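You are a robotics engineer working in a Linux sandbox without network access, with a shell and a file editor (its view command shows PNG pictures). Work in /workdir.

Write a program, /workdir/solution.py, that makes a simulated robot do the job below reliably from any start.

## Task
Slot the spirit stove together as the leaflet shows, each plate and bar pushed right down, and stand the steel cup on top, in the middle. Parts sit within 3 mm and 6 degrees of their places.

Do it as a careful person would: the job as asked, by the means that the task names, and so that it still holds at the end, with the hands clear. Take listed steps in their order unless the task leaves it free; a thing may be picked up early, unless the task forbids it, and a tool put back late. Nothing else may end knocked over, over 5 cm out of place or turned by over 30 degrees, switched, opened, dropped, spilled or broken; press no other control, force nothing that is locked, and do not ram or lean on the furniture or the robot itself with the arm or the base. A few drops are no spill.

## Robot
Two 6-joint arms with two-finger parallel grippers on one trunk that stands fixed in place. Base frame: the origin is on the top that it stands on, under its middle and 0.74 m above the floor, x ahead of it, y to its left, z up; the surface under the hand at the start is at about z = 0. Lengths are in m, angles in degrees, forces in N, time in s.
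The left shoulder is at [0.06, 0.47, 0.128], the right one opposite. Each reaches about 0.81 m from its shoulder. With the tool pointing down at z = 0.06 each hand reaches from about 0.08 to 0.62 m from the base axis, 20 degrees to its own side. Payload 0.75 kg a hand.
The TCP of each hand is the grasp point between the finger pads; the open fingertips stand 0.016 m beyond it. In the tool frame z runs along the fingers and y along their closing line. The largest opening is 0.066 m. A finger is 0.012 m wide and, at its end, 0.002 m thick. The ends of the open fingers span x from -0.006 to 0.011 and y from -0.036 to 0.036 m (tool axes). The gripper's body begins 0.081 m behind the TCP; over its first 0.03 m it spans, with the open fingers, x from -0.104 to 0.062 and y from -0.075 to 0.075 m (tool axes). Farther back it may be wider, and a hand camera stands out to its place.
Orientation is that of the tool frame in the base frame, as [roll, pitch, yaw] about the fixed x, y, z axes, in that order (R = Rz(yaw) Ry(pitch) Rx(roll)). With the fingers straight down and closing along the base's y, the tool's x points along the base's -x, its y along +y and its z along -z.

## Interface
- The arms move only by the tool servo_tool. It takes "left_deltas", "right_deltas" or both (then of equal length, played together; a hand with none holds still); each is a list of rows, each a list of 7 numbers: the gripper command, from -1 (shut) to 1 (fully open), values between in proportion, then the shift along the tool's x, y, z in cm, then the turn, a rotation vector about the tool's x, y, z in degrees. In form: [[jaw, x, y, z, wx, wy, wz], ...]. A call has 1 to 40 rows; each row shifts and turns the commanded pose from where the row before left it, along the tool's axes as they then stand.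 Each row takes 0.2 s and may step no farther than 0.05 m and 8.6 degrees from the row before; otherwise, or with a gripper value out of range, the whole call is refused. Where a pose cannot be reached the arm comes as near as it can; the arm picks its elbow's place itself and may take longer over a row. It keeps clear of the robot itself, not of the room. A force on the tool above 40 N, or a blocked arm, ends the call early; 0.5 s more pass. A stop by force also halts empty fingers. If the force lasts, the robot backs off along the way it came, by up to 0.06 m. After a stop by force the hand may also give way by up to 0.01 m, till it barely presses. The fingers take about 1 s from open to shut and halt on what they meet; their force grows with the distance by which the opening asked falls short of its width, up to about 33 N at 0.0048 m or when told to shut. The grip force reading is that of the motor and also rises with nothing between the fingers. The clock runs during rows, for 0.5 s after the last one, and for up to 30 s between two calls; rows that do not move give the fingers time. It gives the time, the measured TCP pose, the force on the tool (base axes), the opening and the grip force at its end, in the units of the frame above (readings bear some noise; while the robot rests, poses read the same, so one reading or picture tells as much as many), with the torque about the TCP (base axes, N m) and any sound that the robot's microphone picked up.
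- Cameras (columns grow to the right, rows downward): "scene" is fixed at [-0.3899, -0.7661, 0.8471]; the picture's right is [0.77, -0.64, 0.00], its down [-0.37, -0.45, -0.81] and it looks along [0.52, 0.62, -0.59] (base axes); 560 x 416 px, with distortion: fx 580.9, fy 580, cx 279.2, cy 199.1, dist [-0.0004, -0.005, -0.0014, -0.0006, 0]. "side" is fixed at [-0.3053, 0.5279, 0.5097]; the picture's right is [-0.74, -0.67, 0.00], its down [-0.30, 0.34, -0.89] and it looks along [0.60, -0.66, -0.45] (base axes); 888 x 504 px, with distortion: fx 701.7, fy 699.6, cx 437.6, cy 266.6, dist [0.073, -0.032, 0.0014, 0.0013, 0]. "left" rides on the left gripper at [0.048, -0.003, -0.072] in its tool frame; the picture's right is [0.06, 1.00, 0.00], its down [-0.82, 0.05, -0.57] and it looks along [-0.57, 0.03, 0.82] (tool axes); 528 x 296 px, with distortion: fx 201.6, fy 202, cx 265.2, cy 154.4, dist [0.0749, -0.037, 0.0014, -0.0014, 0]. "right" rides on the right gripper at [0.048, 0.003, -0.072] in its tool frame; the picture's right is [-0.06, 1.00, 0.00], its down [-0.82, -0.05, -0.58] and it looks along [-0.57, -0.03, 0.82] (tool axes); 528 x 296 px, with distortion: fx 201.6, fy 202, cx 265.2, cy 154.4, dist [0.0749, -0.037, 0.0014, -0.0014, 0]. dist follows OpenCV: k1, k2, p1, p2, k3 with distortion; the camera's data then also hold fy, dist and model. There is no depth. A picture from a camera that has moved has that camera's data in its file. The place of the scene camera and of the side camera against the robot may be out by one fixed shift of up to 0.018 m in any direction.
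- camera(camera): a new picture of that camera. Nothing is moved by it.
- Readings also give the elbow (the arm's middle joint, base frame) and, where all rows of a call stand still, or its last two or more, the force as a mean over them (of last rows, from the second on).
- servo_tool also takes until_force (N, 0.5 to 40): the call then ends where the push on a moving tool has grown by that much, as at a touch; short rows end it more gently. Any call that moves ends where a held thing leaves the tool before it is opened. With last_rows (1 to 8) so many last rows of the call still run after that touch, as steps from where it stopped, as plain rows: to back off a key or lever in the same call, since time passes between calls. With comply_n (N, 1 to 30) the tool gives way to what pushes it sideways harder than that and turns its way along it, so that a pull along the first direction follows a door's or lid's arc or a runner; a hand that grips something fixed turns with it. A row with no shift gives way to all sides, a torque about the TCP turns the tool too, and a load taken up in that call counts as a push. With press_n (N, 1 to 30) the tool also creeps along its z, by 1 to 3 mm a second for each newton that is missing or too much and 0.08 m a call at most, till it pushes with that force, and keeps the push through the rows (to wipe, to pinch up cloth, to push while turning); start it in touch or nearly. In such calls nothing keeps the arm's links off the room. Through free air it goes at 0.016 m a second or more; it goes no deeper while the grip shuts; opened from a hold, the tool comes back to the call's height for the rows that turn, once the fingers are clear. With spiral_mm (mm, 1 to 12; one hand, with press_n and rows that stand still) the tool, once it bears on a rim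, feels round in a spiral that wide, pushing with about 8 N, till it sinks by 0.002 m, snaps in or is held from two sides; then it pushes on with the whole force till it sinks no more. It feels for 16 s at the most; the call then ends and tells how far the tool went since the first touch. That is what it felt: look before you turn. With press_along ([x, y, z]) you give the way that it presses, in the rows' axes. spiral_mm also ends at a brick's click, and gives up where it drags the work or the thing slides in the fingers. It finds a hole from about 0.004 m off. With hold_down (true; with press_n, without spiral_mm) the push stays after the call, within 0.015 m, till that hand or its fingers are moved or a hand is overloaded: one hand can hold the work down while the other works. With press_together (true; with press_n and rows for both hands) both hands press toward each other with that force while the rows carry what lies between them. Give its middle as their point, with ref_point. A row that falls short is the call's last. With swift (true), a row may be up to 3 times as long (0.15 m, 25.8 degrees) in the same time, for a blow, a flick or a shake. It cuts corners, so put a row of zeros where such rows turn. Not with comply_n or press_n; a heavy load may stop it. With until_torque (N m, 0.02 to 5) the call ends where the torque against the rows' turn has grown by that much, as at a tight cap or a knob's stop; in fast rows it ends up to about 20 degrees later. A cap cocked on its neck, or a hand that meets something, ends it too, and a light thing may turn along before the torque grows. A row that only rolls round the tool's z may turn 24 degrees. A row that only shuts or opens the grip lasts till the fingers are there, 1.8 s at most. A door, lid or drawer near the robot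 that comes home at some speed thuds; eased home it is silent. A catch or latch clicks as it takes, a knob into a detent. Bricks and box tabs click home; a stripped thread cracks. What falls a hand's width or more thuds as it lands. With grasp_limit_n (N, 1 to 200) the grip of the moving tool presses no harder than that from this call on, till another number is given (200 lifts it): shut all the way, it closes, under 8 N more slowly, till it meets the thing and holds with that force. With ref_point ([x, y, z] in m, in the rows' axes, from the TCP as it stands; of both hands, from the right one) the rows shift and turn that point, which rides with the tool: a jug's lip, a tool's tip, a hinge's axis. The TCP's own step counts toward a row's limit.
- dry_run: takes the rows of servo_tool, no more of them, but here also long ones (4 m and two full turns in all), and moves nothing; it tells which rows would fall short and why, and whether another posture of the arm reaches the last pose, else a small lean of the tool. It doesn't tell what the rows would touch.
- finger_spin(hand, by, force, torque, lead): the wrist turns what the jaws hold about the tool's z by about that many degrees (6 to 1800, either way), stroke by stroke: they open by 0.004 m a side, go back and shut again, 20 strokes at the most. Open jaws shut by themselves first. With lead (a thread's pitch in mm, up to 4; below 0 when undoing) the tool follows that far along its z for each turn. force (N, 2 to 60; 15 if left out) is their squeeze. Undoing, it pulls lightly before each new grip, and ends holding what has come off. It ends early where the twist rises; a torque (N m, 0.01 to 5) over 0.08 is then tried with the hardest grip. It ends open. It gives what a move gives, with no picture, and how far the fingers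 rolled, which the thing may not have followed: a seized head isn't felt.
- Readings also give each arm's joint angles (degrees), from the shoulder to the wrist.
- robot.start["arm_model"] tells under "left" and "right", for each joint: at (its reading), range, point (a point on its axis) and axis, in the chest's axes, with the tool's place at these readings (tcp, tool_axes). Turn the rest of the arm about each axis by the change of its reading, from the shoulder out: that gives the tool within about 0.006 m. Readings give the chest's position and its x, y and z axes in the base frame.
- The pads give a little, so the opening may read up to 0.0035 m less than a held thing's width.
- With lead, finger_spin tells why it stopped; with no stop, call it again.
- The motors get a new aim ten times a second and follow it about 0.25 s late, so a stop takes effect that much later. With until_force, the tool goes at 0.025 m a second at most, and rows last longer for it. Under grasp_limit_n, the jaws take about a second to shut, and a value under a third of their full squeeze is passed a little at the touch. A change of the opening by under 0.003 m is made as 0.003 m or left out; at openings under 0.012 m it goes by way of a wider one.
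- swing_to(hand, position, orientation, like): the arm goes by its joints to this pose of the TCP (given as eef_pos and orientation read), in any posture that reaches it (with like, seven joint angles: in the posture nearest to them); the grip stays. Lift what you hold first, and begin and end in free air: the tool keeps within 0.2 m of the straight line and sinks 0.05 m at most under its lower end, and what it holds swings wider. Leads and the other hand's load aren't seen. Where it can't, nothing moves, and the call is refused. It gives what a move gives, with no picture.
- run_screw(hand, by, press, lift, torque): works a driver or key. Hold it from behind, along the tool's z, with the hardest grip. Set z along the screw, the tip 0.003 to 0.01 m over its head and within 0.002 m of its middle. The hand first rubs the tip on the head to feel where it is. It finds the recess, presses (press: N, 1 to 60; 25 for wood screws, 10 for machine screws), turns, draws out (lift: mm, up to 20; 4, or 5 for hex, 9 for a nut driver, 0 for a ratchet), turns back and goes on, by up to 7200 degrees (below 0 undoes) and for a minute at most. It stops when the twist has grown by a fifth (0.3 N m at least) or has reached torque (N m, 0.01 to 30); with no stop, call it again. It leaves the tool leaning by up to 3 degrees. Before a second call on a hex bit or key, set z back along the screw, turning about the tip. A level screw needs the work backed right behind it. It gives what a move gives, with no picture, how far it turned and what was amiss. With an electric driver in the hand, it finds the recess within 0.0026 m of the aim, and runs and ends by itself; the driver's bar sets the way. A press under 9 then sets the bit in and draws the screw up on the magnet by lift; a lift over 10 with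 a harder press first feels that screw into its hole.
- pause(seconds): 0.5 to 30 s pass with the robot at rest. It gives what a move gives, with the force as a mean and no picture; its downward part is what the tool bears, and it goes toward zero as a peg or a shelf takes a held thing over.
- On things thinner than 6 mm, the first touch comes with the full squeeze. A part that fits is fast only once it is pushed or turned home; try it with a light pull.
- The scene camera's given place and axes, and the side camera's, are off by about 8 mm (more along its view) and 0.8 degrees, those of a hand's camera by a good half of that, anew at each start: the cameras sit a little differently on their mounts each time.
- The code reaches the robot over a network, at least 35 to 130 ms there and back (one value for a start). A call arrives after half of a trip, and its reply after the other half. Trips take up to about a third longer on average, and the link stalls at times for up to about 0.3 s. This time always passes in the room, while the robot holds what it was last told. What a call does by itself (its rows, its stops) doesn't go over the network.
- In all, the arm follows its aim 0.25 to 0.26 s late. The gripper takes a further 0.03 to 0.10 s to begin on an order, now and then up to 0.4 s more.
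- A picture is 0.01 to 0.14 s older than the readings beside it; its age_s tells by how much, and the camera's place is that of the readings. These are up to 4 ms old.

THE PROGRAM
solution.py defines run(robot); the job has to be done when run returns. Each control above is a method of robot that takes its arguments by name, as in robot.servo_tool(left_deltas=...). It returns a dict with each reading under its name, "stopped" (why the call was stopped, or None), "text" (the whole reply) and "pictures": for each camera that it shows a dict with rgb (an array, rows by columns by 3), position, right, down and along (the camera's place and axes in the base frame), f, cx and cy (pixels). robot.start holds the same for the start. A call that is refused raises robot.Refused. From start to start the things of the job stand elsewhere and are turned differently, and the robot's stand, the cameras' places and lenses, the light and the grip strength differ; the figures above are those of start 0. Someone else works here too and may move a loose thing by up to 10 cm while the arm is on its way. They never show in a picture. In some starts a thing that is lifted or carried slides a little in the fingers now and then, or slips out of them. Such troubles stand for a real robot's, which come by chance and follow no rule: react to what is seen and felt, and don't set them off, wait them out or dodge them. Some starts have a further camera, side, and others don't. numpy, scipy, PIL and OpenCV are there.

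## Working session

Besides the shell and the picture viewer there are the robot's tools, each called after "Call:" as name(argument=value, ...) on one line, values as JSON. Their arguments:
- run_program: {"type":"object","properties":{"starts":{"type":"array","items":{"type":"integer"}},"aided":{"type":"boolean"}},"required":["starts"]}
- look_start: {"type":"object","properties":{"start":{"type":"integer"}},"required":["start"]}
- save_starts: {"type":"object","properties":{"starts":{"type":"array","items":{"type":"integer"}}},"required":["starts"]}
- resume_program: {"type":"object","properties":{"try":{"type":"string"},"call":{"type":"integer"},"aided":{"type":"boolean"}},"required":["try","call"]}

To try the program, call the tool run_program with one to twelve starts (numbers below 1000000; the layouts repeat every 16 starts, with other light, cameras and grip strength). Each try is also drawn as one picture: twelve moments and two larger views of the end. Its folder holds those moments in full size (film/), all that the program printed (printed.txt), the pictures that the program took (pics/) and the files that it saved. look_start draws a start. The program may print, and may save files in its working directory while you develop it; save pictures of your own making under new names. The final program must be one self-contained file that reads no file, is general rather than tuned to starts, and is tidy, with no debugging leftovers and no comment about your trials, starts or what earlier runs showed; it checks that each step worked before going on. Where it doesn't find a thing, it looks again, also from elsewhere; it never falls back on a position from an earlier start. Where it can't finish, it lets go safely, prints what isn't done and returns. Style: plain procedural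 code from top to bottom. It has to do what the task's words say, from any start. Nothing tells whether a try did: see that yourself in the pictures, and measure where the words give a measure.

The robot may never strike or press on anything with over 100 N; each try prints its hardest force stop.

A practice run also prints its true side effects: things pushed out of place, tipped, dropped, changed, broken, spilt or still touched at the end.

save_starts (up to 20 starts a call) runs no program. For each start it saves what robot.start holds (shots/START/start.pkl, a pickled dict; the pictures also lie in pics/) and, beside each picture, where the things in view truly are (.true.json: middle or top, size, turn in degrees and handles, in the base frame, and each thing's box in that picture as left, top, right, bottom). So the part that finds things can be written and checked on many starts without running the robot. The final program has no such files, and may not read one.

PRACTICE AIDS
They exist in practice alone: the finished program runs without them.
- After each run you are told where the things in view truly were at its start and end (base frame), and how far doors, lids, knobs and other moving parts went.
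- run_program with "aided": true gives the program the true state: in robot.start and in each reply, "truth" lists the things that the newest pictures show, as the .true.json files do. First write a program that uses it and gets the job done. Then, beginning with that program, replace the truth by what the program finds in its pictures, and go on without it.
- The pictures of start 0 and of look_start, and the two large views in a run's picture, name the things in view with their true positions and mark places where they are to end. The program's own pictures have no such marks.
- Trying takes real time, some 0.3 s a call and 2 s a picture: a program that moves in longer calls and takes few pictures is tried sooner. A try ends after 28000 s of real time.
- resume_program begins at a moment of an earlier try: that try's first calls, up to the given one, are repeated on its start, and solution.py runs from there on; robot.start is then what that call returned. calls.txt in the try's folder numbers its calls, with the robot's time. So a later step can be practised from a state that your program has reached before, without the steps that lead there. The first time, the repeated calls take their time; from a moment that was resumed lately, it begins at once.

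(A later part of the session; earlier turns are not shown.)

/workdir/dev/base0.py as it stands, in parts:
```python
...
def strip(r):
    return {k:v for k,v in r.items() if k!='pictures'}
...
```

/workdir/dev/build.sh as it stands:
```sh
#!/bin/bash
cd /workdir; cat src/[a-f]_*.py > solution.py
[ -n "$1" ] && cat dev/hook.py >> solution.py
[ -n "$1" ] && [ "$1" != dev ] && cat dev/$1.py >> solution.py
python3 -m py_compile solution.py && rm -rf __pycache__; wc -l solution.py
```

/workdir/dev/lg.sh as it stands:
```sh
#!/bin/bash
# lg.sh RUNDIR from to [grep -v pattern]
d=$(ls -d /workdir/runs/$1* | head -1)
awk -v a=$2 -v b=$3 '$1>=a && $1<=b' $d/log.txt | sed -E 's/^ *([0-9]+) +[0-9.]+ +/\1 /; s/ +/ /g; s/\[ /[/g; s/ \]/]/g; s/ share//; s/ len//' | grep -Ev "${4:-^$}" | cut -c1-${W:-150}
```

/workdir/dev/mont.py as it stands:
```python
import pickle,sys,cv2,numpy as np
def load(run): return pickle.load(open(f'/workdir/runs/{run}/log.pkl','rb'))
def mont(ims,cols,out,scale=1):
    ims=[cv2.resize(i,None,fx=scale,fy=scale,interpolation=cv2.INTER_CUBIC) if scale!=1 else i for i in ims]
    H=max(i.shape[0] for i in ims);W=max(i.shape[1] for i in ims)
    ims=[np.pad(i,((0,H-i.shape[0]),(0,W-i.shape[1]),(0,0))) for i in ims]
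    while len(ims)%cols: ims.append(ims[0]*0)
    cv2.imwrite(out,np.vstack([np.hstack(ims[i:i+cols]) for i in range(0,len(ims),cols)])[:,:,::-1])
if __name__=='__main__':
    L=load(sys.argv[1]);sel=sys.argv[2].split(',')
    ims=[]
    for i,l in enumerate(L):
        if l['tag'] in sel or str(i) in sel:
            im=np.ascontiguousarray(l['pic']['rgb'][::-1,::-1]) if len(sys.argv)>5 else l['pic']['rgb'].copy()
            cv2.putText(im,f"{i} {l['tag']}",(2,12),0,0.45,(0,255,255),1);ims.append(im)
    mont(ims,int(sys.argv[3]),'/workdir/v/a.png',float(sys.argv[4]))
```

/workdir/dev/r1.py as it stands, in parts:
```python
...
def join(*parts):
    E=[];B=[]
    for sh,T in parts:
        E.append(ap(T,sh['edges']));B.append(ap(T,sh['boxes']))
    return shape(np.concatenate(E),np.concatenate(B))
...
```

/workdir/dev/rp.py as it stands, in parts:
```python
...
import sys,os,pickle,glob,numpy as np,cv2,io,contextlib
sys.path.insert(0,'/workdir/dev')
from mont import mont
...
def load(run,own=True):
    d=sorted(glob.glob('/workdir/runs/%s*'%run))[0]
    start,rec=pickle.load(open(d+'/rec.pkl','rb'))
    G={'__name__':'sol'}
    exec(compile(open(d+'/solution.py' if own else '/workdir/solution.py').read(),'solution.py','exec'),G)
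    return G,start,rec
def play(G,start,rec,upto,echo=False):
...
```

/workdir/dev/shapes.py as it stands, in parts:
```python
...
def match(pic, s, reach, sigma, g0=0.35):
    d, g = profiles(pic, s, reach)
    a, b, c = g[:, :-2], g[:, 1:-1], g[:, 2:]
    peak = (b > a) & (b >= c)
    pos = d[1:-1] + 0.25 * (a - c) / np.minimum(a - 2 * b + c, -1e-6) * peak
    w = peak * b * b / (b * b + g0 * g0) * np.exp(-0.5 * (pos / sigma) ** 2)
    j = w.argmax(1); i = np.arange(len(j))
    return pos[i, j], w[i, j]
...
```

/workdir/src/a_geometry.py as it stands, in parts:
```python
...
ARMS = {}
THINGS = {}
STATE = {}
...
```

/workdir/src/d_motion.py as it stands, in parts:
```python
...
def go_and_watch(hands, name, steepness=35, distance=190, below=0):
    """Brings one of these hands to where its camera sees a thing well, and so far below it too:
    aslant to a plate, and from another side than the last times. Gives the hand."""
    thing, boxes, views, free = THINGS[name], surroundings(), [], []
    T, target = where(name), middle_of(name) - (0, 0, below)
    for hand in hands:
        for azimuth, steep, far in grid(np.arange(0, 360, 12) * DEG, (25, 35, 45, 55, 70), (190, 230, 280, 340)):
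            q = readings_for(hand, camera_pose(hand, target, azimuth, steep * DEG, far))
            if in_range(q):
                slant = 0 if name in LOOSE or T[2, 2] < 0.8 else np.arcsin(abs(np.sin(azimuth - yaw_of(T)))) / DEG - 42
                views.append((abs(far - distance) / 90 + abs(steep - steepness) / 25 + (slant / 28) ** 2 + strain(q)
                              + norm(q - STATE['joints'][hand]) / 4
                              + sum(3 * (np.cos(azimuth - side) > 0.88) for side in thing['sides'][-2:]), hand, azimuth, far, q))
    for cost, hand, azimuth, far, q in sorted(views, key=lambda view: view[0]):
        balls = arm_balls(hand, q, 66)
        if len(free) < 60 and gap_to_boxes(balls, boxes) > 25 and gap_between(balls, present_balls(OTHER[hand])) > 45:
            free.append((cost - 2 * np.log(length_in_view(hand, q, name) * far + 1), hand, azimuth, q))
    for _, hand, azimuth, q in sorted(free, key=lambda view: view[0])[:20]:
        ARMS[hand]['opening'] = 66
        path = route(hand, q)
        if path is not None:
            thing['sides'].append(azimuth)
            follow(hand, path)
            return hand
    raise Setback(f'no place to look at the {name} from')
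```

```bash
cd /workdir; for s in 100 101 102 103; do echo "== $s"; grep -E "DROP|search|FOUND|SETBACK|TRUE" runs/023_start$s/log.txt | sed -E 's/^ *([0-9]+) +[0-9.]+ +/\1 /; s/ +/ /g; s/\[ /[/g; s/ \]/]/g' | awk '/TRUE/{last[$3 $4]=$0; if(!($0~/stove pan|rack/)) t=$0; next} /FOUND|lost/{print "   " t} {print}' | cut -c1-140; done
```

```text
== 100
64 DROP cup row 4
66 SETBACK the cup has slipped from the left hand
74 search 2 share 0.34 cup on None mid [504.6 30.8 44.4] tilt 135 yaw -3
77 search 3 share 0.34 cup on None mid [509.4 33.8 45.4] tilt 148 yaw 148
80 search 4 share 0.38 cup on None mid [518.5 33.5 41.2] tilt 119 yaw 16
83 search 5 share 0.40 cup on None mid [517.8 34.7 35.9] tilt 74 yaw 93
86 search 6 share 0.33 cup on None mid [512.9 26.5 41.8] tilt 133 yaw -34
   65 TRUE steel cup [409. 34. 35.] P [-176.9 13.6] yaw -82.0 tilt 0 [0. 70.]
86 SETBACK the cup is lost
93 search 2 share 0.35 cup on None mid [514.7 36. 43.6] tilt 131 yaw -116
96 search 3 share 0.36 cup on None mid [514.1 37.6 44.7] tilt 138 yaw 63
99 search 4 share 0.35 cup on None mid [514.4 34.8 40.9] tilt 130 yaw 4
102 search 5 share 0.36 cup on None mid [536.1 27.5 40.2] tilt 162 yaw -178
105 search 6 share 0.35 cup on None mid [534.9 28.2 41.] tilt 156 yaw 22
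   103 TRUE stove leaflet [593. 87. 133.] P [-355.5 -55.2] yaw -91.0 tilt 0 [0. 265.]
105 SETBACK the cup is lost
112 search 2 share 0.25 cup on None mid [559.3 44.7 34.1] tilt 100 yaw -127
115 search 3 share 0.26 cup on None mid [550.9 44.1 40.7] tilt 56 yaw 143
118 search 4 share 0.33 cup on None mid [537. 32.8 33.2] tilt 96 yaw -117
121 search 5 share 0.31 cup on None mid [544.6 27.1 31.3] tilt 90 yaw 88
124 search 6 share 0.38 cup on None mid [531. 29.3 34.2] tilt 96 yaw 160
   110 TRUE stove leaflet [594. 87. 133.] P [-356.5 -55.3] yaw -92.0 tilt 0 [0. 265.]
124 SETBACK the cup is lost
138 DROP second side plate row 5
140 SETBACK the second side plate has slipped from the right hand
148 search 2 share 0.53 second side plate on None mid [128.6 -255.3 32.7] tilt 104 yaw 128
151 search 3 share 0.51 second side plate on None mid [219.7 -120.6 48.] tilt 166 yaw 174
154 search 4 share 0.50 second side plate on None mid [221. -121.6 54.1] tilt 164 yaw -7
157 search 5 share 0.54 second side plate on None mid [219.2 -121.3 57.2] tilt 176 yaw 175
   139 TRUE door plate [213. -122. 50.] P [4.8 186.1] yaw -5.0 tilt 5 [12. 88.]
157 FOUND second side plate on None mid [231.9 -90.5 63.2] tilt 169 yaw 176
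157 SETBACK no arm reaches the short bar and its place
158 SETBACK no arm reaches the short bar and its place
159 SETBACK no arm reaches the short bar and its place
160 SETBACK no arm reaches the short bar and its place
173 SETBACK the jaws shut to 6 mm on the door plate
189 SETBACK the jaws shut to 6 mm on the door plate
205 SETBACK the jaws shut to 6 mm on the door plate
221 SETBACK the jaws shut to 6 mm on the door plate
== 101
48 SETBACK no arm reaches the flame ring and its place
49 SETBACK no arm reaches the flame ring and its place
50 SETBACK no arm reaches the flame ring and its place
51 SETBACK no arm reaches the flame ring and its place
65 DROP second side plate row 2
67 SETBACK the second side plate has slipped from the right hand
75 search 2 share 0.54 second side plate on None mid [266.5 -218.6 58.5] tilt 87 yaw -79
78 search 3 share 0.50 second side plate on None mid [268.7 -213.7 42.4] tilt 169 yaw -180
81 search 4 share 0.53 second side plate on None mid [271.6 -212.7 49.8] tilt 14 yaw 180
   66 TRUE side plate [265. -273. 50.] P [27.9 -289.6] yaw 1.0 tilt 0 [12. 88.]
81 FOUND second side plate on None mid [271.8 -214.5 51.9] tilt 1 yaw -179
95 DROP vent plate row 3
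97 SETBACK the vent plate has slipped from the left hand
105 search 2 share 0.78 vent plate on None mid [224.6 259.4 21.8] tilt 102 yaw -165
108 search 3 share 0.78 vent plate on None mid [218.2 254.2 10.9] tilt 100 yaw 9
111 search 4 share 0.77 vent plate on None mid [221.9 254.8 8.5] tilt 102 yaw 7
   96 TRUE vent plate [221. 264. 23.] P [49.7 248.8] yaw 8.0 tilt 90 [21. 24.]
111 FOUND vent plate on None mid [224.7 262.6 23.4] tilt 90 yaw 8
111 SETBACK no arm reaches the long bar and its place
112 SETBACK no arm reaches the long bar and its place
113 SETBACK no arm reaches the long bar and its place
114 SETBACK no arm reaches the long bar and its place
== 102
62 DROP burner row 2
64 SETBACK the burner has slipped from the left hand
72 search 2 share 0.43 burner on None mid [367.3 268.7 25.8] tilt 141 yaw -145
75 search 3 share 0.54 burner on None mid [371.3 268.9 23.] tilt 19 yaw -21
78 search 4 share 0.66 burner on None mid [370.3 267.6 20.7] tilt 14 yaw 171
   63 TRUE spirit burner [369. 268. 19.] P [-159.4 135.2] yaw -27.0 tilt 0 [0. 38.]
78 FOUND burner on None mid [369.2 267.9 18.4] tilt 1 yaw 171
78 SETBACK no arm reaches the long bar and its place
79 SETBACK no arm reaches the long bar and its place
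80 SETBACK no arm reaches the long bar and its place
81 SETBACK no arm reaches the long bar and its place
95 DROP second side plate row 3
97 SETBACK the second side plate has slipped from the right hand
105 search 2 share 0.51 second side plate on None mid [254.9 -132.5 8.8] tilt 101 yaw 3
108 search 3 share 0.59 second side plate on None mid [253.9 -134.8 6.3] tilt 98 yaw 5
111 search 4 share 0.67 second side plate on None mid [254.6 -134.5 3.1] tilt 92 yaw 9
   97 TRUE side plate [259. -136. 2.] P [243.5 249.] yaw 5.0 tilt 90 [0. 3.]
111 FOUND second side plate on None mid [255.6 -135.1 2.6] tilt 90 yaw 5
125 DROP vent plate row 7
127 SETBACK the vent plate has slipped from the left hand
135 search 2 share 0.83 vent plate on None mid [202.7 338.9 4.4] tilt 89 yaw -24
138 search 3 share 0.83 vent plate on None mid [205.1 338. 7.9] tilt 93 yaw -23
141 search 4 share 0.82 vent plate on None mid [205.5 338.2 3.1] tilt 92 yaw -25
   126 TRUE vent plate [206. 334. 2.] P [-132. -38.5] yaw -23.0 tilt 90 [0. 3.]
141 FOUND vent plate on None mid [205.4 336. 1.1] tilt 90 yaw -23
== 103
48 SETBACK no arm reaches the short bar and its place
49 SETBACK no arm reaches the short bar and its place
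50 SETBACK no arm reaches the short bar and its place
51 SETBACK no arm reaches the short bar and its place
51 SETBACK no arm reaches the flame ring and its place
52 SETBACK no arm reaches the flame ring and its place
53 SETBACK no arm reaches the flame ring and its place
54 SETBACK no arm reaches the flame ring and its place
68 DROP vent plate row 1
70 SETBACK the vent plate has slipped from the left hand
78 search 2 share 0.49 vent plate on None mid [257.3 229.5 64.5] tilt 57 yaw 45
81 search 3 share 0.70 vent plate on None mid [254.8 235. 43.5] tilt 33 yaw 30
84 search 4 share 0.44 vent plate on None mid [261. 220.7 44.9] tilt 11 yaw 31
87 search 5 share 0.46 vent plate on None mid [261.8 219.8 43.2] tilt 7 yaw 30
90 search 6 share 0.46 vent plate on None mid [260.4 214.7 43.9] tilt 166 yaw 28
   69 TRUE vent plate [259. 238. 45.] P [-239.5 -25.5] yaw 26.0 tilt 45 [17. 73.]
90 SETBACK the vent plate is lost
97 search 2 share 0.51 vent plate on None mid [264.5 238.3 47.2] tilt 31 yaw 21
100 search 3 share 0.59 vent plate on None mid [264.9 236.8 46.6] tilt 30 yaw -159
103 search 4 share 0.68 vent plate on None mid [261.4 235.8 38.8] tilt 38 yaw -155
   69 TRUE vent plate [259. 238. 45.] P [-239.5 -25.5] yaw 26.0 tilt 45 [17. 73.]
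103 FOUND vent plate on None mid [257.7 236.8 45.9] tilt 45 yaw -154
117 DROP second side plate row 4
119 SETBACK the second side plate has slipped from the right hand
127 search 2 share 0.49 second side plate on None mid [275.5 -240.1 46.9] tilt 173 yaw -175
130 search 3 share 0.58 second side plate on None mid [283.4 -239.5 52.5] tilt 150 yaw 2
133 search 4 share 0.57 second side plate on None mid [292.8 -239.2 52.4] tilt 163 yaw 180
   118 TRUE door plate [288. -235. 50.] P [168.8 215.1] yaw -3.0 tilt 5 [12. 88.]
133 FOUND second side plate on None mid [279.3 -225.6 69.5] tilt 166 yaw 176
```

```bash
cd /workdir; cat > dev/drops.py <<'E'
# summary of drops: true pose of the dropped thing against what was found
import sys,glob,re
key={'burner':'spirit burner','flame ring':'flame ring','cup':'steel cup','first side plate':'side plate','second side plate':'side plate'}
for d in sorted(glob.glob('/workdir/runs/%s*'%sys.argv[1])):
    print('==',d.split('/')[-1]);name=None;true=[];shares=[]
    for l in open(d+'/log.txt'):
        l=re.sub(r' +',' ',l.strip()).replace('[ ','[').replace(' ]',']');w=l.split(' ',2)
        if len(w)<3: continue
        s=w[2]
        m=re.match(r'SETBACK the (.*) has slipped',s)
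        if s.startswith('DROP'): true=[]
        if m: name=m.group(1);shares=[]
        if s.startswith('TRUE') and 'pan' not in s: true.append(re.sub(r' P \[.*?\]','',s[5:]))
        if s.startswith('search'): shares.append(s.split()[3])
        if s.startswith('FOUND') or 'is lost' in s:
            print(w[0],s[:90],' '.join(shares));shares=[]
            for t in true:
                if key.get(name,name).split()[0] in t or (name and 'bar' in name and 'bar' in t): print('      ',t)
            true=[]
E
python3 dev/drops.py 023_start10[4-7]; python3 dev/drops.py 023_start10[03]
```

```text
== 023_start104
80 FOUND burner on None mid [371.2 114. 19.4] tilt 0 yaw 83 0.40 0.45 0.44 0.64
116 SETBACK the door plate is lost 0.47 0.40 0.46 0.50 0.38
       door plate [336. -106. 15.] yaw -1.0 tilt 88 [12. 18.]
135 FOUND door plate on None mid [338.3 -102.2 20.3] tilt 72 yaw -0 0.40 0.38 0.35 0.36 0.55
165 FOUND first side plate on None mid [280.8 103.5 27.1] tilt 83 yaw -50 0.63 0.64 0.69
       side plate [282. 104. 32.] yaw -53.0 tilt 69 [13. 50.]
       side plate [281. 99. 28.] yaw -51.0 tilt 83 [11. 44.]
196 FOUND long bar on None mid [227.5 130.8 19.9] tilt 93 yaw -52 0.46 0.62 0.69
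       long pot bar [229. 127. 21.] yaw -53.0 tilt 92 [17. 25.]
== 023_start105
84 FOUND door plate on second rack mid [271.6 -131.8 52.9] tilt 3 yaw -175 0.69 0.66 0.65
       door plate [267. -136. 50.] yaw 5.0 tilt 5 [12. 88.]
114 FOUND first side plate on first rack mid [256.7 341. 47.3] tilt 14 yaw 22 0.44 0.48 0.52
       side plate [244. 352. 50.] yaw 22.0 tilt 1 [12. 88.]
       side plate [245. 351. 50.] yaw 22.0 tilt 1 [12. 88.]
       side plate [245. 351. 50.] yaw 22.0 tilt 0 [12. 88.]
== 023_start106
78 FOUND burner on None mid [334.7 176.1 17.7] tilt 162 yaw -30 0.42 0.46 0.71
       spirit burner [331. 179. 27.] yaw -14.0 tilt 20 [-2. 56.]
109 FOUND door plate on None mid [283. -36.8 22.2] tilt 123 yaw 23 0.58 0.66 0.75
       door plate [280. -38. 23.] yaw 23.0 tilt 125 [0. 46.]
       door plate [278. -35. 22.] yaw 23.0 tilt 123 [0. 44.]
141 FOUND second side plate on second rack mid [314.6 -156.9 50.1] tilt 6 yaw -157 0.58 0.63 0.67
       side plate [312. -159. 50.] yaw 23.0 tilt 0 [12. 88.]
== 023_start107
81 FOUND burner on None mid [436.6 122.4 19.9] tilt 1 yaw 166 0.58 0.60 0.44 0.62
       spirit burner [435. 125. 19.] yaw -118.0 tilt 0 [0. 38.]
112 FOUND second side plate on None mid [321.4 -271.5 46.3] tilt 22 yaw -12 0.54 0.58 0.60
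       side plate [321. -270. 48.] yaw -12.0 tilt 23 [12. 83.]
142 FOUND vent plate on None mid [299.7 313.5 9.1] tilt 99 yaw -176 0.73 0.76 0.78
       vent plate [298. 315. 8.] yaw 4.0 tilt 100 [0. 16.]
== 023_start100
86 SETBACK the cup is lost 0.34 0.34 0.38 0.40 0.33
       steel cup [409. 34. 35.] yaw -82.0 tilt 0 [0. 70.]
105 SETBACK the cup is lost 0.35 0.36 0.35 0.36 0.35
124 SETBACK the cup is lost 0.25 0.26 0.33 0.31 0.38
157 FOUND second side plate on None mid [231.9 -90.5 63.2] tilt 169 yaw 176 0.53 0.51 0.50 0.54
       side plate [212. -125. 59.] yaw -5.0 tilt 7 [21. 97.]
== 023_start103
90 SETBACK the vent plate is lost 0.49 0.70 0.44 0.46 0.46
       vent plate [259. 238. 45.] yaw 26.0 tilt 45 [17. 73.]
103 FOUND vent plate on None mid [257.7 236.8 45.9] tilt 45 yaw -154 0.51 0.59 0.68
133 FOUND second side plate on None mid [279.3 -225.6 69.5] tilt 166 yaw 176 0.49 0.58 0.57
       side plate [272. -251. 49.] yaw 5.0 tilt 14 [12. 87.]
```

```bash
cd /workdir; dev/build.sh dev
```

```text
1746 solution.py
```

Call:
run_program(starts=[20,21,22,23,24,25,28,29], aided=true)

```text
start 20: the program ran to its end; ended at 687 s after 577 calls; force stops 0; side effects: none; picture: runs/024_start20/film.png
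truly, at the start (base frame, m): stove pan middle [0.234, 0.063, 0.011], turned 85.0 degrees; side plate middle [0.174, 0.314, 0.05], turned 6.0 degrees; side plate middle [0.209, -0.174, 0.05], turned -5.0 degrees; door plate middle [0.213, -0.124, 0.05], turned -5.0 degrees; vent plate middle [0.169, 0.363, 0.05], turned 6.0 degrees; long pot bar middle [0.179, 0.264, 0.025], turned 6.0 degrees; short pot bar middle [0.217, -0.074, 0.025], turned -5.0 degrees; spirit burner middle [0.351, 0.395, 0.019], turned -177.0 degrees; flame ring middle [0.37, 0.216, 0.008], turned 143.0 degrees; steel cup middle [0.404, 0.024, 0.035], turned -80.0 degrees; plate rest middle [0.213, -0.124, 0.011], turned -95.0 degrees; stove leaflet middle [0.584, 0.088, 0.133], turned -90.0 degrees; plate rest middle [0.174, 0.314, 0.011], turned -84.0 degrees; penlight cell middle [0.215, -0.38, 0.012], turned -90.0 degrees; green flashlight middle [0.33, -0.435, 0.073], turned -81.0 degrees
truly, at the end (base frame, m): stove pan middle [0.234, 0.063, 0.011], turned 85.0 degrees; side plate middle [0.239, 0.123, 0.044], turned -5.0 degrees; side plate middle [0.23, 0.003, 0.044], turned -5.0 degrees; door plate middle [0.184, 0.067, 0.044], turned 86.0 degrees; vent plate middle [0.284, 0.059, 0.044], turned -94.0 degrees; long pot bar middle [0.234, 0.063, 0.081], turned -94.0 degrees; short pot bar middle [0.234, 0.063, 0.081], turned 175.0 degrees; spirit burner middle [0.234, 0.063, 0.025], turned 133.0 degrees; flame ring middle [0.234, 0.063, 0.044], turned 101.0 degrees; steel cup middle [0.241, 0.051, 0.129], turned -60.0 degrees; green flashlight middle [0.33, -0.435, 0.073], turned -81.0 degrees; yellow flashlight middle [0.34, -0.525, 0.098], turned -112.0 degrees; d cell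 middle [0.215, -0.469, 0.022], turned -90.0 degrees; penlight cell middle [0.215, -0.42, 0.012], turned -90.0 degrees; d cell middle [0.215, -0.529, 0.022], turned -90.0 degrees; penlight cell middle [0.215, -0.38, 0.012], turned -90.0 degrees
The stove is put together and the cup stands on it.

start 21: the program ran to its end; ended at 775 s after 646 calls; force stops 0; side effects: none; picture: runs/024_start21/film.png
truly, at the start (base frame, m): stove pan middle [0.202, 0.011, 0.011], turned -83.0 degrees; side plate middle [0.239, 0.226, 0.05], turned 9.0 degrees; side plate middle [0.28, -0.262, 0.05], turned 1.0 degrees; door plate middle [0.279, -0.212, 0.05], turned 1.0 degrees; vent plate middle [0.231, 0.275, 0.05], turned 9.0 degrees; long pot bar middle [0.246, 0.176, 0.025], turned 9.0 degrees; short pot bar middle [0.278, -0.162, 0.025], turned 1.0 degrees; spirit burner middle [0.451, 0.179, 0.019], turned 166.0 degrees; flame ring middle [0.368, 0.073, 0.008], turned -159.0 degrees; steel cup middle [0.424, -0.179, 0.035], turned 65.0 degrees; plate rest middle [0.239, 0.226, 0.011], turned -81.0 degrees; plate rest middle [0.279, -0.212, 0.011], turned -89.0 degrees; stove leaflet middle [0.656, 0.094, 0.133], turned -90.0 degrees; penlight cell middle [0.265, -0.48, 0.012], turned -90.0 degrees; green flashlight middle [0.38, -0.535, 0.073], turned -81.0 degrees; penlight cell middle [0.265, -0.52, 0.012], turned -90.0 degrees
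truly, at the end (base frame, m): stove pan middle [0.202, 0.011, 0.011], turned -83.0 degrees; side plate middle [0.195, 0.071, 0.044], turned 7.0 degrees; side plate middle [0.21, -0.048, 0.044], turned 7.0 degrees; door plate middle [0.153, 0.006, 0.044], turned 97.0 degrees; vent plate middle [0.252, 0.018, 0.044], turned -83.0 degrees; long pot bar middle [0.203, 0.012, 0.081], turned -83.0 degrees; short pot bar middle [0.203, 0.013, 0.081], turned 7.0 degrees; spirit burner middle [0.202, 0.011, 0.025], turned -119.0 degrees; flame ring middle [0.202, 0.011, 0.044], turned 173.0 degrees; steel cup middle [0.199, 0.025, 0.129], turned 105.0 degrees; green flashlight middle [0.38, -0.535, 0.073], turned -81.0 degrees; penlight cell middle [0.265, -0.48, 0.012], turned -90.0 degrees; penlight cell middle [0.265, -0.52, 0.012], turned -90.0 degrees; d cell middle [0.265, -0.569, 0.022], turned -90.0 degrees; battery rest middle [0.265, -0.56, 0.004], turned -90.0 degrees; yellow flashlight middle [0.39, -0.625, 0.098], turned -112.0 degrees
Setback: the burner has slipped from the left hand
Setback: the first side plate has slipped from the left hand
The stove is put together and the cup stands on it.

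start 22: the program ran to its end; ended at 293 s after 207 calls; force stops 0; side effects: none; picture: runs/024_start22/film.png
truly, at the start (base frame, m): stove pan middle [0.172, 0.201, 0.011], turned 149.0 degrees; side plate middle [0.325, 0.421, 0.05], turned -22.0 degrees; side plate middle [0.258, -0.075, 0.05], turned 4.0 degrees; door plate middle [0.255, -0.025, 0.05], turned 4.0 degrees; vent plate middle [0.344, 0.467, 0.05], turned -22.0 degrees; long pot bar middle [0.307, 0.375, 0.025], turned -22.0 degrees; short pot bar middle [0.252, 0.025, 0.025], turned 4.0 degrees; spirit burner middle [0.382, 0.276, 0.019], turned -21.0 degrees; flame ring middle [0.384, -0.115, 0.008], turned 4.0 degrees; steel cup middle [0.383, 0.074, 0.035], turned -76.0 degrees; plate rest middle [0.255, -0.025, 0.011], turned -86.0 degrees; plate rest middle [0.325, 0.421, 0.011], turned -112.0 degrees; penlight cell middle [0.215, -0.28, 0.012], turned -90.0 degrees; green flashlight middle [0.33, -0.335, 0.073], turned -81.0 degrees; penlight cell middle [0.215, -0.32, 0.012], turned -90.0 degrees; stove leaflet middle [0.593, 0.211, 0.133], turned -88.0 degrees
truly, at the end (base frame, m): stove pan middle [0.172, 0.201, 0.011], turned 149.0 degrees; side plate middle [0.243, 0.357, 0.013], turned -26.0 degrees; side plate middle [0.258, -0.075, 0.05], turned 4.0 degrees; door plate middle [0.255, -0.025, 0.05], turned 4.0 degrees; vent plate middle [0.344, 0.467, 0.05], turned -22.0 degrees; long pot bar middle [0.306, 0.374, 0.025], turned -22.0 degrees; short pot bar middle [0.252, 0.025, 0.025], turned 4.0 degrees; spirit burner middle [0.171, 0.202, 0.025], turned -52.0 degrees; flame ring middle [0.171, 0.203, 0.044], turned -24.0 degrees; steel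 cup middle [0.383, 0.074, 0.035], turned -76.0 degrees; yellow flashlight middle [0.34, -0.425, 0.098], turned -112.0 degrees; green flashlight middle [0.33, -0.335, 0.073], turned -81.0 degrees; d cell middle [0.215, -0.429, 0.022], turned -90.0 degrees; d cell middle [0.215, -0.369, 0.022], turned -90.0 degrees; plate rest middle [0.325, 0.421, 0.011], turned -112.0 degrees; battery rest middle [0.215, -0.36, 0.004], turned -90.0 degrees
Setback: the first side plate has slipped from the left hand
Setback: no arm reaches the first side plate and its place
Setback: no arm reaches the first side plate and its place
Setback: no arm reaches the first side plate and its place
Setback: no arm reaches the first side plate and its place
Setback: no arm reaches the first side plate and its place
Setback: no arm reaches the first side plate and its place
Setback: no arm reaches the first side plate and its place
Setback: no arm reaches the first side plate and its place
Setback: no arm reaches the first side plate and its place
Setback: no arm reaches the first side plate and its place
Setback: no arm reaches the first side plate and its place
Setback: no arm reaches the first side plate and its place
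Not done: first side plate, second side plate, vent plate, door plate, long bar, short bar, cup

start 23: the program ran to its end; ended at 785 s after 662 calls; force stops 0; side effects: none; picture: runs/024_start23/film.png
truly, at the start (base frame, m): stove pan middle [0.173, 0.013, 0.011], turned 153.0 degrees; side plate middle [0.272, 0.216, 0.05], turned 26.0 degrees; side plate middle [0.285, -0.287, 0.05], turned -3.0 degrees; door plate middle [0.288, -0.238, 0.05], turned -3.0 degrees; vent plate middle [0.25, 0.261, 0.05], turned 26.0 degrees; long pot bar middle [0.294, 0.171, 0.025], turned 26.0 degrees; short pot bar middle [0.29, -0.188, 0.025], turned -3.0 degrees; spirit burner middle [0.362, 0.01, 0.019], turned -23.0 degrees; flame ring middle [0.512, 0.172, 0.008], turned -85.0 degrees; steel cup middle [0.442, -0.102, 0.035], turned -56.0 degrees; plate rest middle [0.272, 0.216, 0.011], turned -64.0 degrees; plate rest middle [0.288, -0.238, 0.011], turned -93.0 degrees; stove leaflet middle [0.636, -0.099, 0.133], turned -93.0 degrees; penlight cell middle [0.265, -0.48, 0.012], turned -90.0 degrees; green flashlight middle [0.38, -0.535, 0.073], turned -81.0 degrees; penlight cell middle [0.265, -0.52, 0.012], turned -90.0 degrees
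truly, at the end (base frame, m): stove pan middle [0.173, 0.013, 0.011], turned 153.0 degrees; side plate middle [0.12, 0.042, 0.044], turned -117.0 degrees; side plate middle [0.227, -0.013, 0.044], turned 63.0 degrees; door plate middle [0.151, -0.031, 0.044], turned 153.0 degrees; vent plate middle [0.196, 0.058, 0.044], turned -27.0 degrees; long pot bar middle [0.174, 0.014, 0.081], turned -27.0 degrees; short pot bar middle [0.173, 0.015, 0.081], turned 63.0 degrees; spirit burner middle [0.173, 0.014, 0.025], turned -30.0 degrees; flame ring middle [0.174, 0.014, 0.044], turned -120.0 degrees; steel cup middle [0.187, 0.008, 0.129], turned -28.0 degrees; green flashlight middle [0.38, -0.535, 0.073], turned -81.0 degrees; penlight cell middle [0.265, -0.48, 0.012], turned -90.0 degrees; penlight cell middle [0.265, -0.52, 0.012], turned -90.0 degrees; d cell middle [0.265, -0.569, 0.022], turned -90.0 degrees; battery rest middle [0.265, -0.56, 0.004], turned -90.0 degrees; yellow flashlight middle [0.39, -0.625, 0.098], turned -112.0 degrees
Setback: the left fingers did not get to their place
Setback: the burner has slipped from the left hand
Setback: the second side plate does not go down
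The stove is put together and the cup stands on it.

start 24: the program ran to its end; ended at 688 s after 577 calls; force stops 0; side effects: none; picture: runs/024_start24/film.png
truly, at the start (base frame, m): stove pan middle [0.321, -0.026, 0.011], turned 2.0 degrees; side plate middle [0.218, 0.224, 0.05], turned -16.0 degrees; side plate middle [0.274, -0.255, 0.05], turned 0.0 degrees; door plate middle [0.274, -0.205, 0.05], turned 0.0 degrees; vent plate middle [0.232, 0.272, 0.05], turned -16.0 degrees; long pot bar middle [0.205, 0.176, 0.025], turned -16.0 degrees; short pot bar middle [0.273, -0.155, 0.025], turned 0.0 degrees; spirit burner middle [0.372, 0.108, 0.019], turned 85.0 degrees; flame ring middle [0.435, 0.283, 0.008], turned -42.0 degrees; steel cup middle [0.427, -0.202, 0.035], turned 21.0 degrees; plate rest middle [0.274, -0.205, 0.011], turned -90.0 degrees; plate rest middle [0.218, 0.224, 0.011], turned -106.0 degrees; stove leaflet middle [0.651, 0.04, 0.133], turned -95.0 degrees; penlight cell middle [0.265, -0.48, 0.012], turned -90.0 degrees; green flashlight middle [0.38, -0.535, 0.073], turned -81.0 degrees; penlight cell middle [0.265, -0.52, 0.012], turned -90.0 degrees
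truly, at the end (base frame, m): stove pan middle [0.239, -0.034, 0.011], turned 1.0 degrees; side plate middle [0.18, -0.034, 0.044], turned -89.0 degrees; side plate middle [0.3, -0.032, 0.044], turned 91.0 degrees; door plate middle [0.241, -0.084, 0.044], turned 1.0 degrees; vent plate middle [0.239, 0.016, 0.044], turned 1.0 degrees; long pot bar middle [0.24, -0.033, 0.081], turned 1.0 degrees; short pot bar middle [0.24, -0.033, 0.081], turned 91.0 degrees; spirit burner middle [0.24, -0.034, 0.025], turned 51.0 degrees; flame ring middle [0.239, -0.035, 0.044], turned 52.0 degrees; steel cup middle [0.249, -0.023, 0.129], turned 51.0 degrees; green flashlight middle [0.38, -0.535, 0.073], turned -81.0 degrees; penlight cell middle [0.265, -0.48, 0.012], turned -90.0 degrees; penlight cell middle [0.265, -0.52, 0.012], turned -90.0 degrees; d cell middle [0.265, -0.569, 0.022], turned -90.0 degrees; battery rest middle [0.265, -0.56, 0.004], turned -90.0 degrees; yellow flashlight middle [0.39, -0.625, 0.098], turned -112.0 degrees
The stove is put together and the cup stands on it.

start 25: the program ran to its end; ended at 482 s after 389 calls; force stops 0; side effects: st front is still touched; picture: runs/024_start25/film.png
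truly, at the start (base frame, m): stove pan middle [0.223, 0.15, 0.011], turned 0.0 degrees; side plate middle [0.25, 0.353, 0.05], turned 22.0 degrees; side plate middle [0.272, -0.189, 0.05], turned 5.0 degrees; door plate middle [0.267, -0.139, 0.05], turned 5.0 degrees; vent plate middle [0.231, 0.399, 0.05], turned 22.0 degrees; long pot bar middle [0.269, 0.307, 0.025], turned 22.0 degrees; short pot bar middle [0.263, -0.089, 0.025], turned 5.0 degrees; spirit burner middle [0.406, 0.28, 0.019], turned -14.0 degrees; flame ring middle [0.26, -0.003, 0.008], turned 106.0 degrees; steel cup middle [0.411, 0.075, 0.035], turned -10.0 degrees; plate rest middle [0.25, 0.353, 0.011], turned -68.0 degrees; plate rest middle [0.267, -0.139, 0.011], turned -85.0 degrees; stove leaflet middle [0.591, 0.088, 0.133], turned -91.0 degrees; penlight cell middle [0.215, -0.38, 0.012], turned -90.0 degrees
truly, at the end (base frame, m): stove pan middle [0.223, 0.15, 0.011], turned 0.0 degrees; side plate middle [0.283, 0.149, 0.044], turned -90.0 degrees; side plate middle [0.163, 0.149, 0.044], turned 90.0 degrees; door plate middle [0.296, -0.077, 0.131], turned -30.0 degrees; vent plate middle [0.224, 0.099, 0.044], turned 0.0 degrees; long pot bar middle [0.268, 0.308, 0.025], turned 22.0 degrees; short pot bar middle [0.263, -0.089, 0.025], turned 5.0 degrees; spirit burner middle [0.223, 0.149, 0.025], turned 2.0 degrees; flame ring middle [0.224, 0.15, 0.044], turned 107.0 degrees; steel cup middle [0.411, 0.075, 0.035], turned -10.0 degrees; plate rest middle [0.267, -0.139, 0.011], turned -85.0 degrees; stove leaflet middle [0.591, 0.088, 0.133], turned -91.0 degrees; penlight cell middle [0.215, -0.38, 0.012], turned -90.0 degrees; green flashlight middle [0.33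, -0.435, 0.073], turned -81.0 degrees; penlight cell middle [0.215, -0.42, 0.012], turned -90.0 degrees; d cell middle [0.215, -0.469, 0.022], turned -90.0 degrees
Setback: no arm reaches the door plate and its place
Setback: no arm reaches the door plate and its place
Setback: no arm reaches the door plate and its place
Setback: no arm reaches the door plate and its place
Setback: no arm reaches the door plate and its place
Setback: no arm reaches the door plate and its place
Setback: no arm reaches the door plate and its place
Setback: no arm reaches the door plate and its place
Setback: no arm reaches the door plate and its place
Setback: no arm reaches the door plate and its place
Setback: no arm reaches the door plate and its place
Setback: no arm reaches the door plate and its place
Setback: the left hand cannot set the door plate down
Setback: no room to put the door plate down
Setback: no room to put the door plate down
Setback: no room to put the door plate down
The hands could not be freed and taken away.
Not done: door plate, long bar, short bar, cup

start 28: the program ran to its end; ended at 718 s after 597 calls; force stops 0; side effects: none; picture: runs/024_start28/film.png
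truly, at the start (base frame, m): stove pan middle [0.22, 0.091, 0.011], turned 173.0 degrees; side plate middle [0.262, 0.271, 0.05], turned -14.0 degrees; side plate middle [0.312, -0.14, 0.05], turned 22.0 degrees; door plate middle [0.294, -0.094, 0.05], turned 22.0 degrees; vent plate middle [0.275, 0.319, 0.05], turned -14.0 degrees; long pot bar middle [0.25, 0.222, 0.025], turned -14.0 degrees; short pot bar middle [0.275, -0.047, 0.025], turned 22.0 degrees; spirit burner middle [0.464, 0.306, 0.019], turned 87.0 degrees; flame ring middle [0.432, 0.172, 0.008], turned -69.0 degrees; steel cup middle [0.444, 0.045, 0.035], turned -96.0 degrees; plate rest middle [0.294, -0.094, 0.011], turned -68.0 degrees; plate rest middle [0.262, 0.271, 0.011], turned -104.0 degrees; stove leaflet middle [0.646, 0.07, 0.133], turned -93.0 degrees; penlight cell middle [0.265, -0.38, 0.012], turned -90.0 degrees; penlight cell middle [0.265, -0.42, 0.012], turned -90.0 degrees; green flashlight middle [0.38, -0.435, 0.073], turned -81.0 degrees
truly, at the end (base frame, m): stove pan middle [0.22, 0.091, 0.011], turned 173.0 degrees; side plate middle [0.28, 0.085, 0.044], turned -96.0 degrees; side plate middle [0.161, 0.098, 0.044], turned 84.0 degrees; door plate middle [0.215, 0.041, 0.044], turned 174.0 degrees; vent plate middle [0.226, 0.14, 0.044], turned -6.0 degrees; long pot bar middle [0.22, 0.092, 0.081], turned -7.0 degrees; short pot bar middle [0.221, 0.091, 0.081], turned 84.0 degrees; spirit burner middle [0.22, 0.09, 0.025], turned 22.0 degrees; flame ring middle [0.22, 0.09, 0.044], turned -55.0 degrees; steel cup middle [0.228, 0.08, 0.129], turned -56.0 degrees; green flashlight middle [0.38, -0.435, 0.073], turned -81.0 degrees; d cell middle [0.265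, -0.469, 0.022], turned -90.0 degrees; yellow flashlight middle [0.39, -0.525, 0.098], turned -112.0 degrees; penlight cell middle [0.265, -0.42, 0.012], turned -90.0 degrees; penlight cell middle [0.265, -0.38, 0.012], turned -90.0 degrees; d cell middle [0.265, -0.529, 0.022], turned -90.0 degrees
The stove is put together and the cup stands on it.

start 29: the program ran to its end; ended at 684 s after 561 calls; force stops 0; side effects: none; picture: runs/024_start29/film.png
truly, at the start (base frame, m): stove pan middle [0.177, 0.231, 0.011], turned -148.0 degrees; side plate middle [0.289, 0.437, 0.05], turned -2.0 degrees; side plate middle [0.237, -0.023, 0.05], turned 36.0 degrees; door plate middle [0.207, 0.017, 0.05], turned 36.0 degrees; vent plate middle [0.291, 0.487, 0.05], turned -2.0 degrees; long pot bar middle [0.288, 0.387, 0.025], turned -2.0 degrees; short pot bar middle [0.178, 0.057, 0.025], turned 36.0 degrees; spirit burner middle [0.407, 0.407, 0.019], turned 82.0 degrees; flame ring middle [0.365, 0.276, 0.008], turned -102.0 degrees; steel cup middle [0.388, 0.138, 0.035], turned -41.0 degrees; yellow flashlight middle [0.34, -0.375, 0.098], turned -112.0 degrees; flashlight leaflet middle [0.559, -0.575, 0.133], turned -90.0 degrees; green flashlight middle [0.33, -0.285, 0.073], turned -81.0 degrees; d cell middle [0.215, -0.379, 0.022], turned -90.0 degrees; plate rest middle [0.289, 0.437, 0.011], turned -92.0 degrees; d cell middle [0.215, -0.319, 0.022], turned -90.0 degrees
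truly, at the end (base frame, m): stove pan middle [0.177, 0.231, 0.011], turned -148.0 degrees; side plate middle [0.228, 0.264, 0.044], turned -58.0 degrees; side plate middle [0.126, 0.2, 0.044], turned 122.0 degrees; door plate middle [0.15, 0.274, 0.044], turned 32.0 degrees; vent plate middle [0.203, 0.19, 0.044], turned -148.0 degrees; long pot bar middle [0.177, 0.232, 0.081], turned -148.0 degrees; short pot bar middle [0.176, 0.232, 0.081], turned 122.0 degrees; spirit burner middle [0.178, 0.232, 0.025], turned 83.0 degrees; flame ring middle [0.178, 0.232, 0.044], turned -147.0 degrees; steel cup middle [0.185, 0.221, 0.129], turned -53.0 degrees; yellow flashlight middle [0.34, -0.375, 0.098], turned -112.0 degrees; d cell middle [0.215, -0.379, 0.022], turned -90.0 degrees; plate rest middle [0.289, 0.436, 0.011], turned -92.0 degrees; green flashlight middle [0.33, -0.285, 0.073], turned -81.0 degrees; d cell middle [0.215, -0.319, 0.022], turned -90.0 degrees; battery rest middle [0.215, -0.31, 0.004], turned -90.0 degrees
The stove is put together and the cup stands on it.
```

```bash
cd /workdir; grep -n "plan door" runs/024_start25/log.txt | head; W=170 dev/lg.sh 024_start25 335 375 'TRUE'
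```

```text
537:273  343.3 plan door plate cost 5.6 right left [52.   0.  57.8]/-12 [-35.    0.   58.5]/22
539:273  343.3 plan door plate cost 5.6 right left [52.   0.  57.8]/-12 [-35.    0.   58.5]/22
652:343  420.6 plan door plate cost 5.6 right left [52.   0.  57.8]/-12 [-35.    0.   58.5]/22
669:357  437.8 plan door plate cost 4.8 right left [52.4 -0.  56.7]/-12 [-35.    0.   58.5]/22
693:374  465.9 plan door plate cost inf  
698:375  466.9 plan door plate cost inf  
704:376  467.9 plan door plate cost inf  
709:377  469.0 plan door plate cost inf  
715:378  470.1 plan door plate cost inf  
720:379  471.1 plan door plate cost inf  
335 fit left/pan 0.60 3400 tw [0. -0.1 0.2 0.1 -0.1 0.3] chi 1
335 offset vent plate [1.5 -1.2]
336 jaws left 26 -> 25.5
337 steer left z 82.5 err [-0.2 1. -5.] rot [0.2 0.1 -0.] Fz -1.4 w 25.5
338 steer left z 92.5 err [-1.3 2.5 -6.7] rot [1.4 0.7 0.] Fz -9.1 w 25.5
339 steer left z 137.5 err [-0.2 -0.3 -0.4] rot [-0. 0. -0.1] Fz -8.7 w 25.5
341 fit right/pan 0.45 2581 tw [-0. 0. -0.2 -0.3 -0.9 0.1] chi 3
341 fit right/vent plate 0.52 597 tw [0.9 -0.8 -0.8 0.7 -0.6 0.7] chi 4
343 fit left/pan 0.57 4012 tw [0. 0.4 -0. -0.3 0. -0.6] chi 4
343 SET vent plate [0.9 -0.6 -0.6 0.6 -0.3 0.4]
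343 plan door plate cost 5.6 right left [52. 0. 57.8]/-12 [-35. 0. 58.5]/22
343 > take door plate
344 travel right q [46.8 21.6 74.4 9.1 94. 42.] at [336.7 -138.5 160.] err [-0.4 -2.9 1.5]
346 fit right/second rack 0.63 2523 tw [-0.1 -0. 0. 0.4 -0. -0.3] chi 0
347 steer right z 124.3 err [-1.2 -1.2 -1.6] rot [-0.2 0.4 0.1] Fz 5.8 w 25.8
349 fit right/second rack 0.66 2646 tw [-0.2 0. 0.2 -0.2 -0.5 -0.1] chi 2
350 nudge right [1.4 1.5 -7.9] got [1.3 1.7 -7.6] rot [-0.1 -0. -0.2] z 114.5 Fz 5.0 w 25.8
351 nudge right [0.1 -0.1 -8.3] got [0.1 -0.1 -9.1] rot [0.1 -0.2 -0.2] z 105.4 Fz 5.4 w 25.8
352 nudge right [0. -0.1 -12.3] got [0.4 -0.1 -11.6] rot [-0. 0. 0.3] z 93.8 Fz 4.6 w 25.8
353 nudge right [-0.2 0. -9.8] got [0.3 -0. -9.3] rot [0.1 -0.2 0.2] z 84.5 Fz 6.1 w 25.8
354 jaws right 0 -> 2.3
355 steer right z 87.9 err [-0.5 -0.4 -3.9] rot [-0.3 0.2 -0.] Fz -3.9 w 2.3
356 steer right z 97.9 err [-0.1 0.1 -1.7] rot [-0.2 0.3 0.2] Fz -8.4 w 2.3
357 steer right z 132.9 err [-0.3 -0.2 0.1] rot [-0.1 0.3 0.] Fz -8.6 w 2.3
357 plan door plate cost 4.8 right left [52.4 -0. 56.7]/-12 [-35. 0. 58.5]/22
357 > pass_over door plate
358 travel right q [46.1 23. 71.1 12.9 89.8 75.7] at [350.2 -109.3 170.6] err [-1.3 0.4 5.6]
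358 > go_and_watch door plate 25
361 fit left/door plate 0.60 938 tw [0.5 0.1 -0.3 0.1 0.3 1.] chi 1
361 > go_and_watch door plate 45
364 fit left/door plate 0.56 611 tw [-0.3 -0.3 0.1 0.2 -0.3 -0.] chi 1
365 travel left q [-77. 29.1 49.6 17.5 88.9 135.1] at [238.6 -45.1 237.] err [0.1 -0.9 -0.1]
366 nudge left [8.2 -3.5 -23.] got [5.4 -4.9 -17.7] rot [-0.4 -0.3 -0.6] z 219.3 Fz 8.6 w 25.5
367 nudge left [7.4 -2. -21.2] got [7.3 -2.3 -22.1] rot [0.5 0.2 0.2] z 197.2 Fz 3.1 w 25.5
368 nudge left [6.1 -2.3 -13.8] got [6.5 -3.9 -12.3] rot [-0.3 0.1 0.2] z 184.8 Fz 7.9 w 25.5
369 nudge left [4.1 -0.9 -12.6] got [3.3 -1.3 -12.7] rot [0.1 0.1 0.4] z 172.1 Fz 7.4 w 25.5
370 jaws left 0 -> 2.3
371 jaws right 26 -> 26.2
372 steer right z 179.9 err [-1.6 0.4 -2.] rot [-0.1 0.3 0.2] Fz -6.9 w 26.2
373 steer right z 194.6 err [0.3 0.1 1.3] rot [0.3 -0. -0.1] Fz -7.4 w 26.2
374 steer right z 224.0 err [-1.5 -1.2 2.8] rot [-0. -0.4 0.1] Fz -8.2 w 26.2
374 plan door plate cost inf 
374 SETBACK no arm reaches the door plate and its place
374 > recover
375 > lift_clear right
375 > lift_clear left
375 plan door plate cost inf 
375 SETBACK no arm reaches the door plate and its place
375 > recover
```

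```bash
cd /workdir; python3 dev/drops.py 024; grep -h SETBACK runs/024_start23/log.txt
```

```text
== 024_start20
== 024_start21
79 FOUND burner on None mid [444.8 196.4 18.7] tilt 0 yaw -49 0.41 0.42 0.44 0.63
       spirit burner [451. 178. 19.] yaw 166.0 tilt 0 [0. 38.]
       spirit burner [450. 179. 20.] yaw 166.0 tilt 0 [1. 40.]
       spirit burner [449. 179. 29.] yaw 166.0 tilt 1 [9. 48.]
       spirit burner [441. 198. 19.] yaw 164.0 tilt 0 [0. 38.]
216 FOUND first side plate on first rack mid [243.7 222.6 50.1] tilt 2 yaw 8 0.56 0.60 0.61
       side plate [238. 226. 54.] yaw 9.0 tilt 0 [16. 92.]
       side plate [239. 226. 66.] yaw 9.0 tilt 0 [28. 104.]
       side plate [240. 225. 50.] yaw 9.0 tilt 3 [12. 88.]
== 024_start22
194 FOUND first side plate on None mid [243.7 358.4 12.8] tilt 107 yaw -27 0.65 0.67 0.69
       side plate [324. 421. 54.] yaw -22.0 tilt 1 [15. 92.]
       side plate [326. 420. 65.] yaw -22.0 tilt 1 [27. 104.]
       side plate [325. 422. 100.] yaw -22.0 tilt 1 [62. 138.]
       side plate [326. 421. 102.] yaw -22.0 tilt 1 [63. 140.]
       side plate [243. 357. 13.] yaw -26.0 tilt 107 [0. 25.]
== 024_start23
95 FOUND burner on None mid [359.4 10.2 19.5] tilt 0 yaw 174 0.42 0.67 0.67
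       spirit burner [361. 9. 19.] yaw -23.0 tilt 0 [0. 38.]
       spirit burner [360. 11. 22.] yaw -23.0 tilt 1 [2. 41.]
       spirit burner [361. 10. 26.] yaw -23.0 tilt 1 [7. 45.]
       spirit burner [361. 11. 19.] yaw -23.0 tilt 0 [0. 38.]
== 024_start24
== 024_start25
== 024_start28
== 024_start29
 61  118.2 SETBACK the left fingers did not get to their place
 79  137.6 SETBACK the burner has slipped from the left hand
307  395.6 SETBACK the second side plate does not go down
```

```bash
cd /workdir; export OMP_NUM_THREADS=1 OPENBLAS_NUM_THREADS=1; mkdir -p dev/eps; cat > dev/mkeps.py <<'E'
# replays runs and saves each search episode (belief, shots, truth)
import sys,copy;sys.path.insert(0,'/workdir/dev')
from rp import *
KEY={'burner':'spirit burner','flame ring':'flame ring','cup':'steel cup','first side plate':'side plate','second side plate':'side plate','long bar':'long pot bar','short bar':'short pot bar'}
for run in sys.argv[1:]:
    G,start,rec=load(run);eps={};s0=G['search']
    def truth(i,name,near):
        seen=[]
        for _,_,o in rec[:i][::-1]:
            ts=o.get('truth') or []
            ts=ts['things'] if isinstance(ts,dict) else ts
            for t in ts:
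                if t['name']==KEY.get(name,name):
                    c=np.array(t['centre'])*1000
                    others=[G['middle_of'](n) for n in G['THINGS'] if n!=name and KEY.get(n)=='side plate']
                    if 'side' in name and any(np.linalg.norm(c-m)<15 for m in others): continue
                    return t
    def search(shots,name,near):
        k=shots[0]['call'];st={a:b for a,b in G['STATE'].items() if a!='robot'}
        arms={h:{a:b for a,b in G['ARMS'][h].items() if a!='lens'} for h in G['HANDS']}
        eps[k]=dict(name=name,near=near,ARMS=copy.deepcopy(arms),THINGS=copy.deepcopy(G['THINGS']),STATE=copy.deepcopy(st),
                    shots=[{a:b for a,b in s.items() if a not in('image','free')} for s in shots],truth=truth(len(G['_REC']),name,near))
        return s0(shots,name,near)
    G['search']=search
    last=max([int(l.split()[0]) for l in open(glob.glob('/workdir/runs/%s*'%run)[0]+'/log.txt') if ' search ' in l]+[0])
    if last: play(G,start,rec,last+1)
    for k,e in eps.items():
        pickle.dump(e,open('/workdir/dev/eps/%s_%03d.pkl'%(run.replace('_start','_'),k),'wb'));print(run,k,e['name'],len(e['shots']),e['truth'] and (e['truth']['centre'],e['truth']['tilt']),flush=True)
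E
(python3 dev/mkeps.py 023_start100 023_start101 023_start102 023_start103 024_start21 > /tmp/e1.txt 2>&1 &) ; python3 dev/mkeps.py 023_start104 023_start105 023_start106 023_start107 024_start22 024_start23 2>&1 | tail -30; sleep 45; cat /tmp/e1.txt
```

```text
023_start104 68 burner 5 ([0.372, 0.108, 0.019], 0)
023_start104 101 door plate 6 ([0.336, -0.106, 0.015], 88)
023_start104 120 door plate 6 ([0.336, -0.106, 0.015], 88)
023_start104 156 first side plate 4 ([0.281, 0.099, 0.028], 83)
023_start104 187 long bar 4 ([0.229, 0.127, 0.021], 92)
023_start105 75 door plate 4 ([0.267, -0.136, 0.05], 5)
023_start105 105 first side plate 4 ([0.245, 0.351, 0.05], 0)
023_start106 69 burner 4 ([0.331, 0.179, 0.027], 20)
023_start106 100 door plate 4 ([0.278, -0.035, 0.022], 123)
023_start106 132 second side plate 4 ([0.312, -0.159, 0.05], 0)
023_start107 69 burner 5 ([0.435, 0.125, 0.019], 0)
023_start107 103 second side plate 4 ([0.321, -0.27, 0.048], 23)
023_start107 133 vent plate 4 ([0.298, 0.315, 0.008], 100)
024_start22 185 first side plate 4 ([0.243, 0.357, 0.013], 107)
024_start23 86 burner 4 ([0.361, 0.011, 0.019], 0)
023_start100 71 cup 6 ([0.409, 0.034, 0.035], 0)
023_start100 90 cup 6 ([0.409, 0.034, 0.035], 0)
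023_start100 109 cup 6 ([0.409, 0.034, 0.035], 0)
023_start100 145 second side plate 5 ([0.212, -0.125, 0.059], 7)
023_start101 72 second side plate 4 ([0.265, -0.273, 0.05], 0)
023_start101 102 vent plate 4 ([0.221, 0.264, 0.023], 90)
023_start102 69 burner 4 ([0.369, 0.268, 0.019], 0)
023_start102 102 second side plate 4 ([0.259, -0.136, 0.002], 90)
023_start102 132 vent plate 4 ([0.206, 0.334, 0.002], 90)
023_start103 75 vent plate 6 ([0.259, 0.238, 0.045], 45)
023_start103 94 vent plate 4 ([0.259, 0.238, 0.045], 45)
023_start103 124 second side plate 4 ([0.272, -0.251, 0.049], 14)
024_start21 67 burner 5 ([0.441, 0.198, 0.019], 0)
024_start21 207 first side plate 4 ([0.24, 0.225, 0.05], 3)
```

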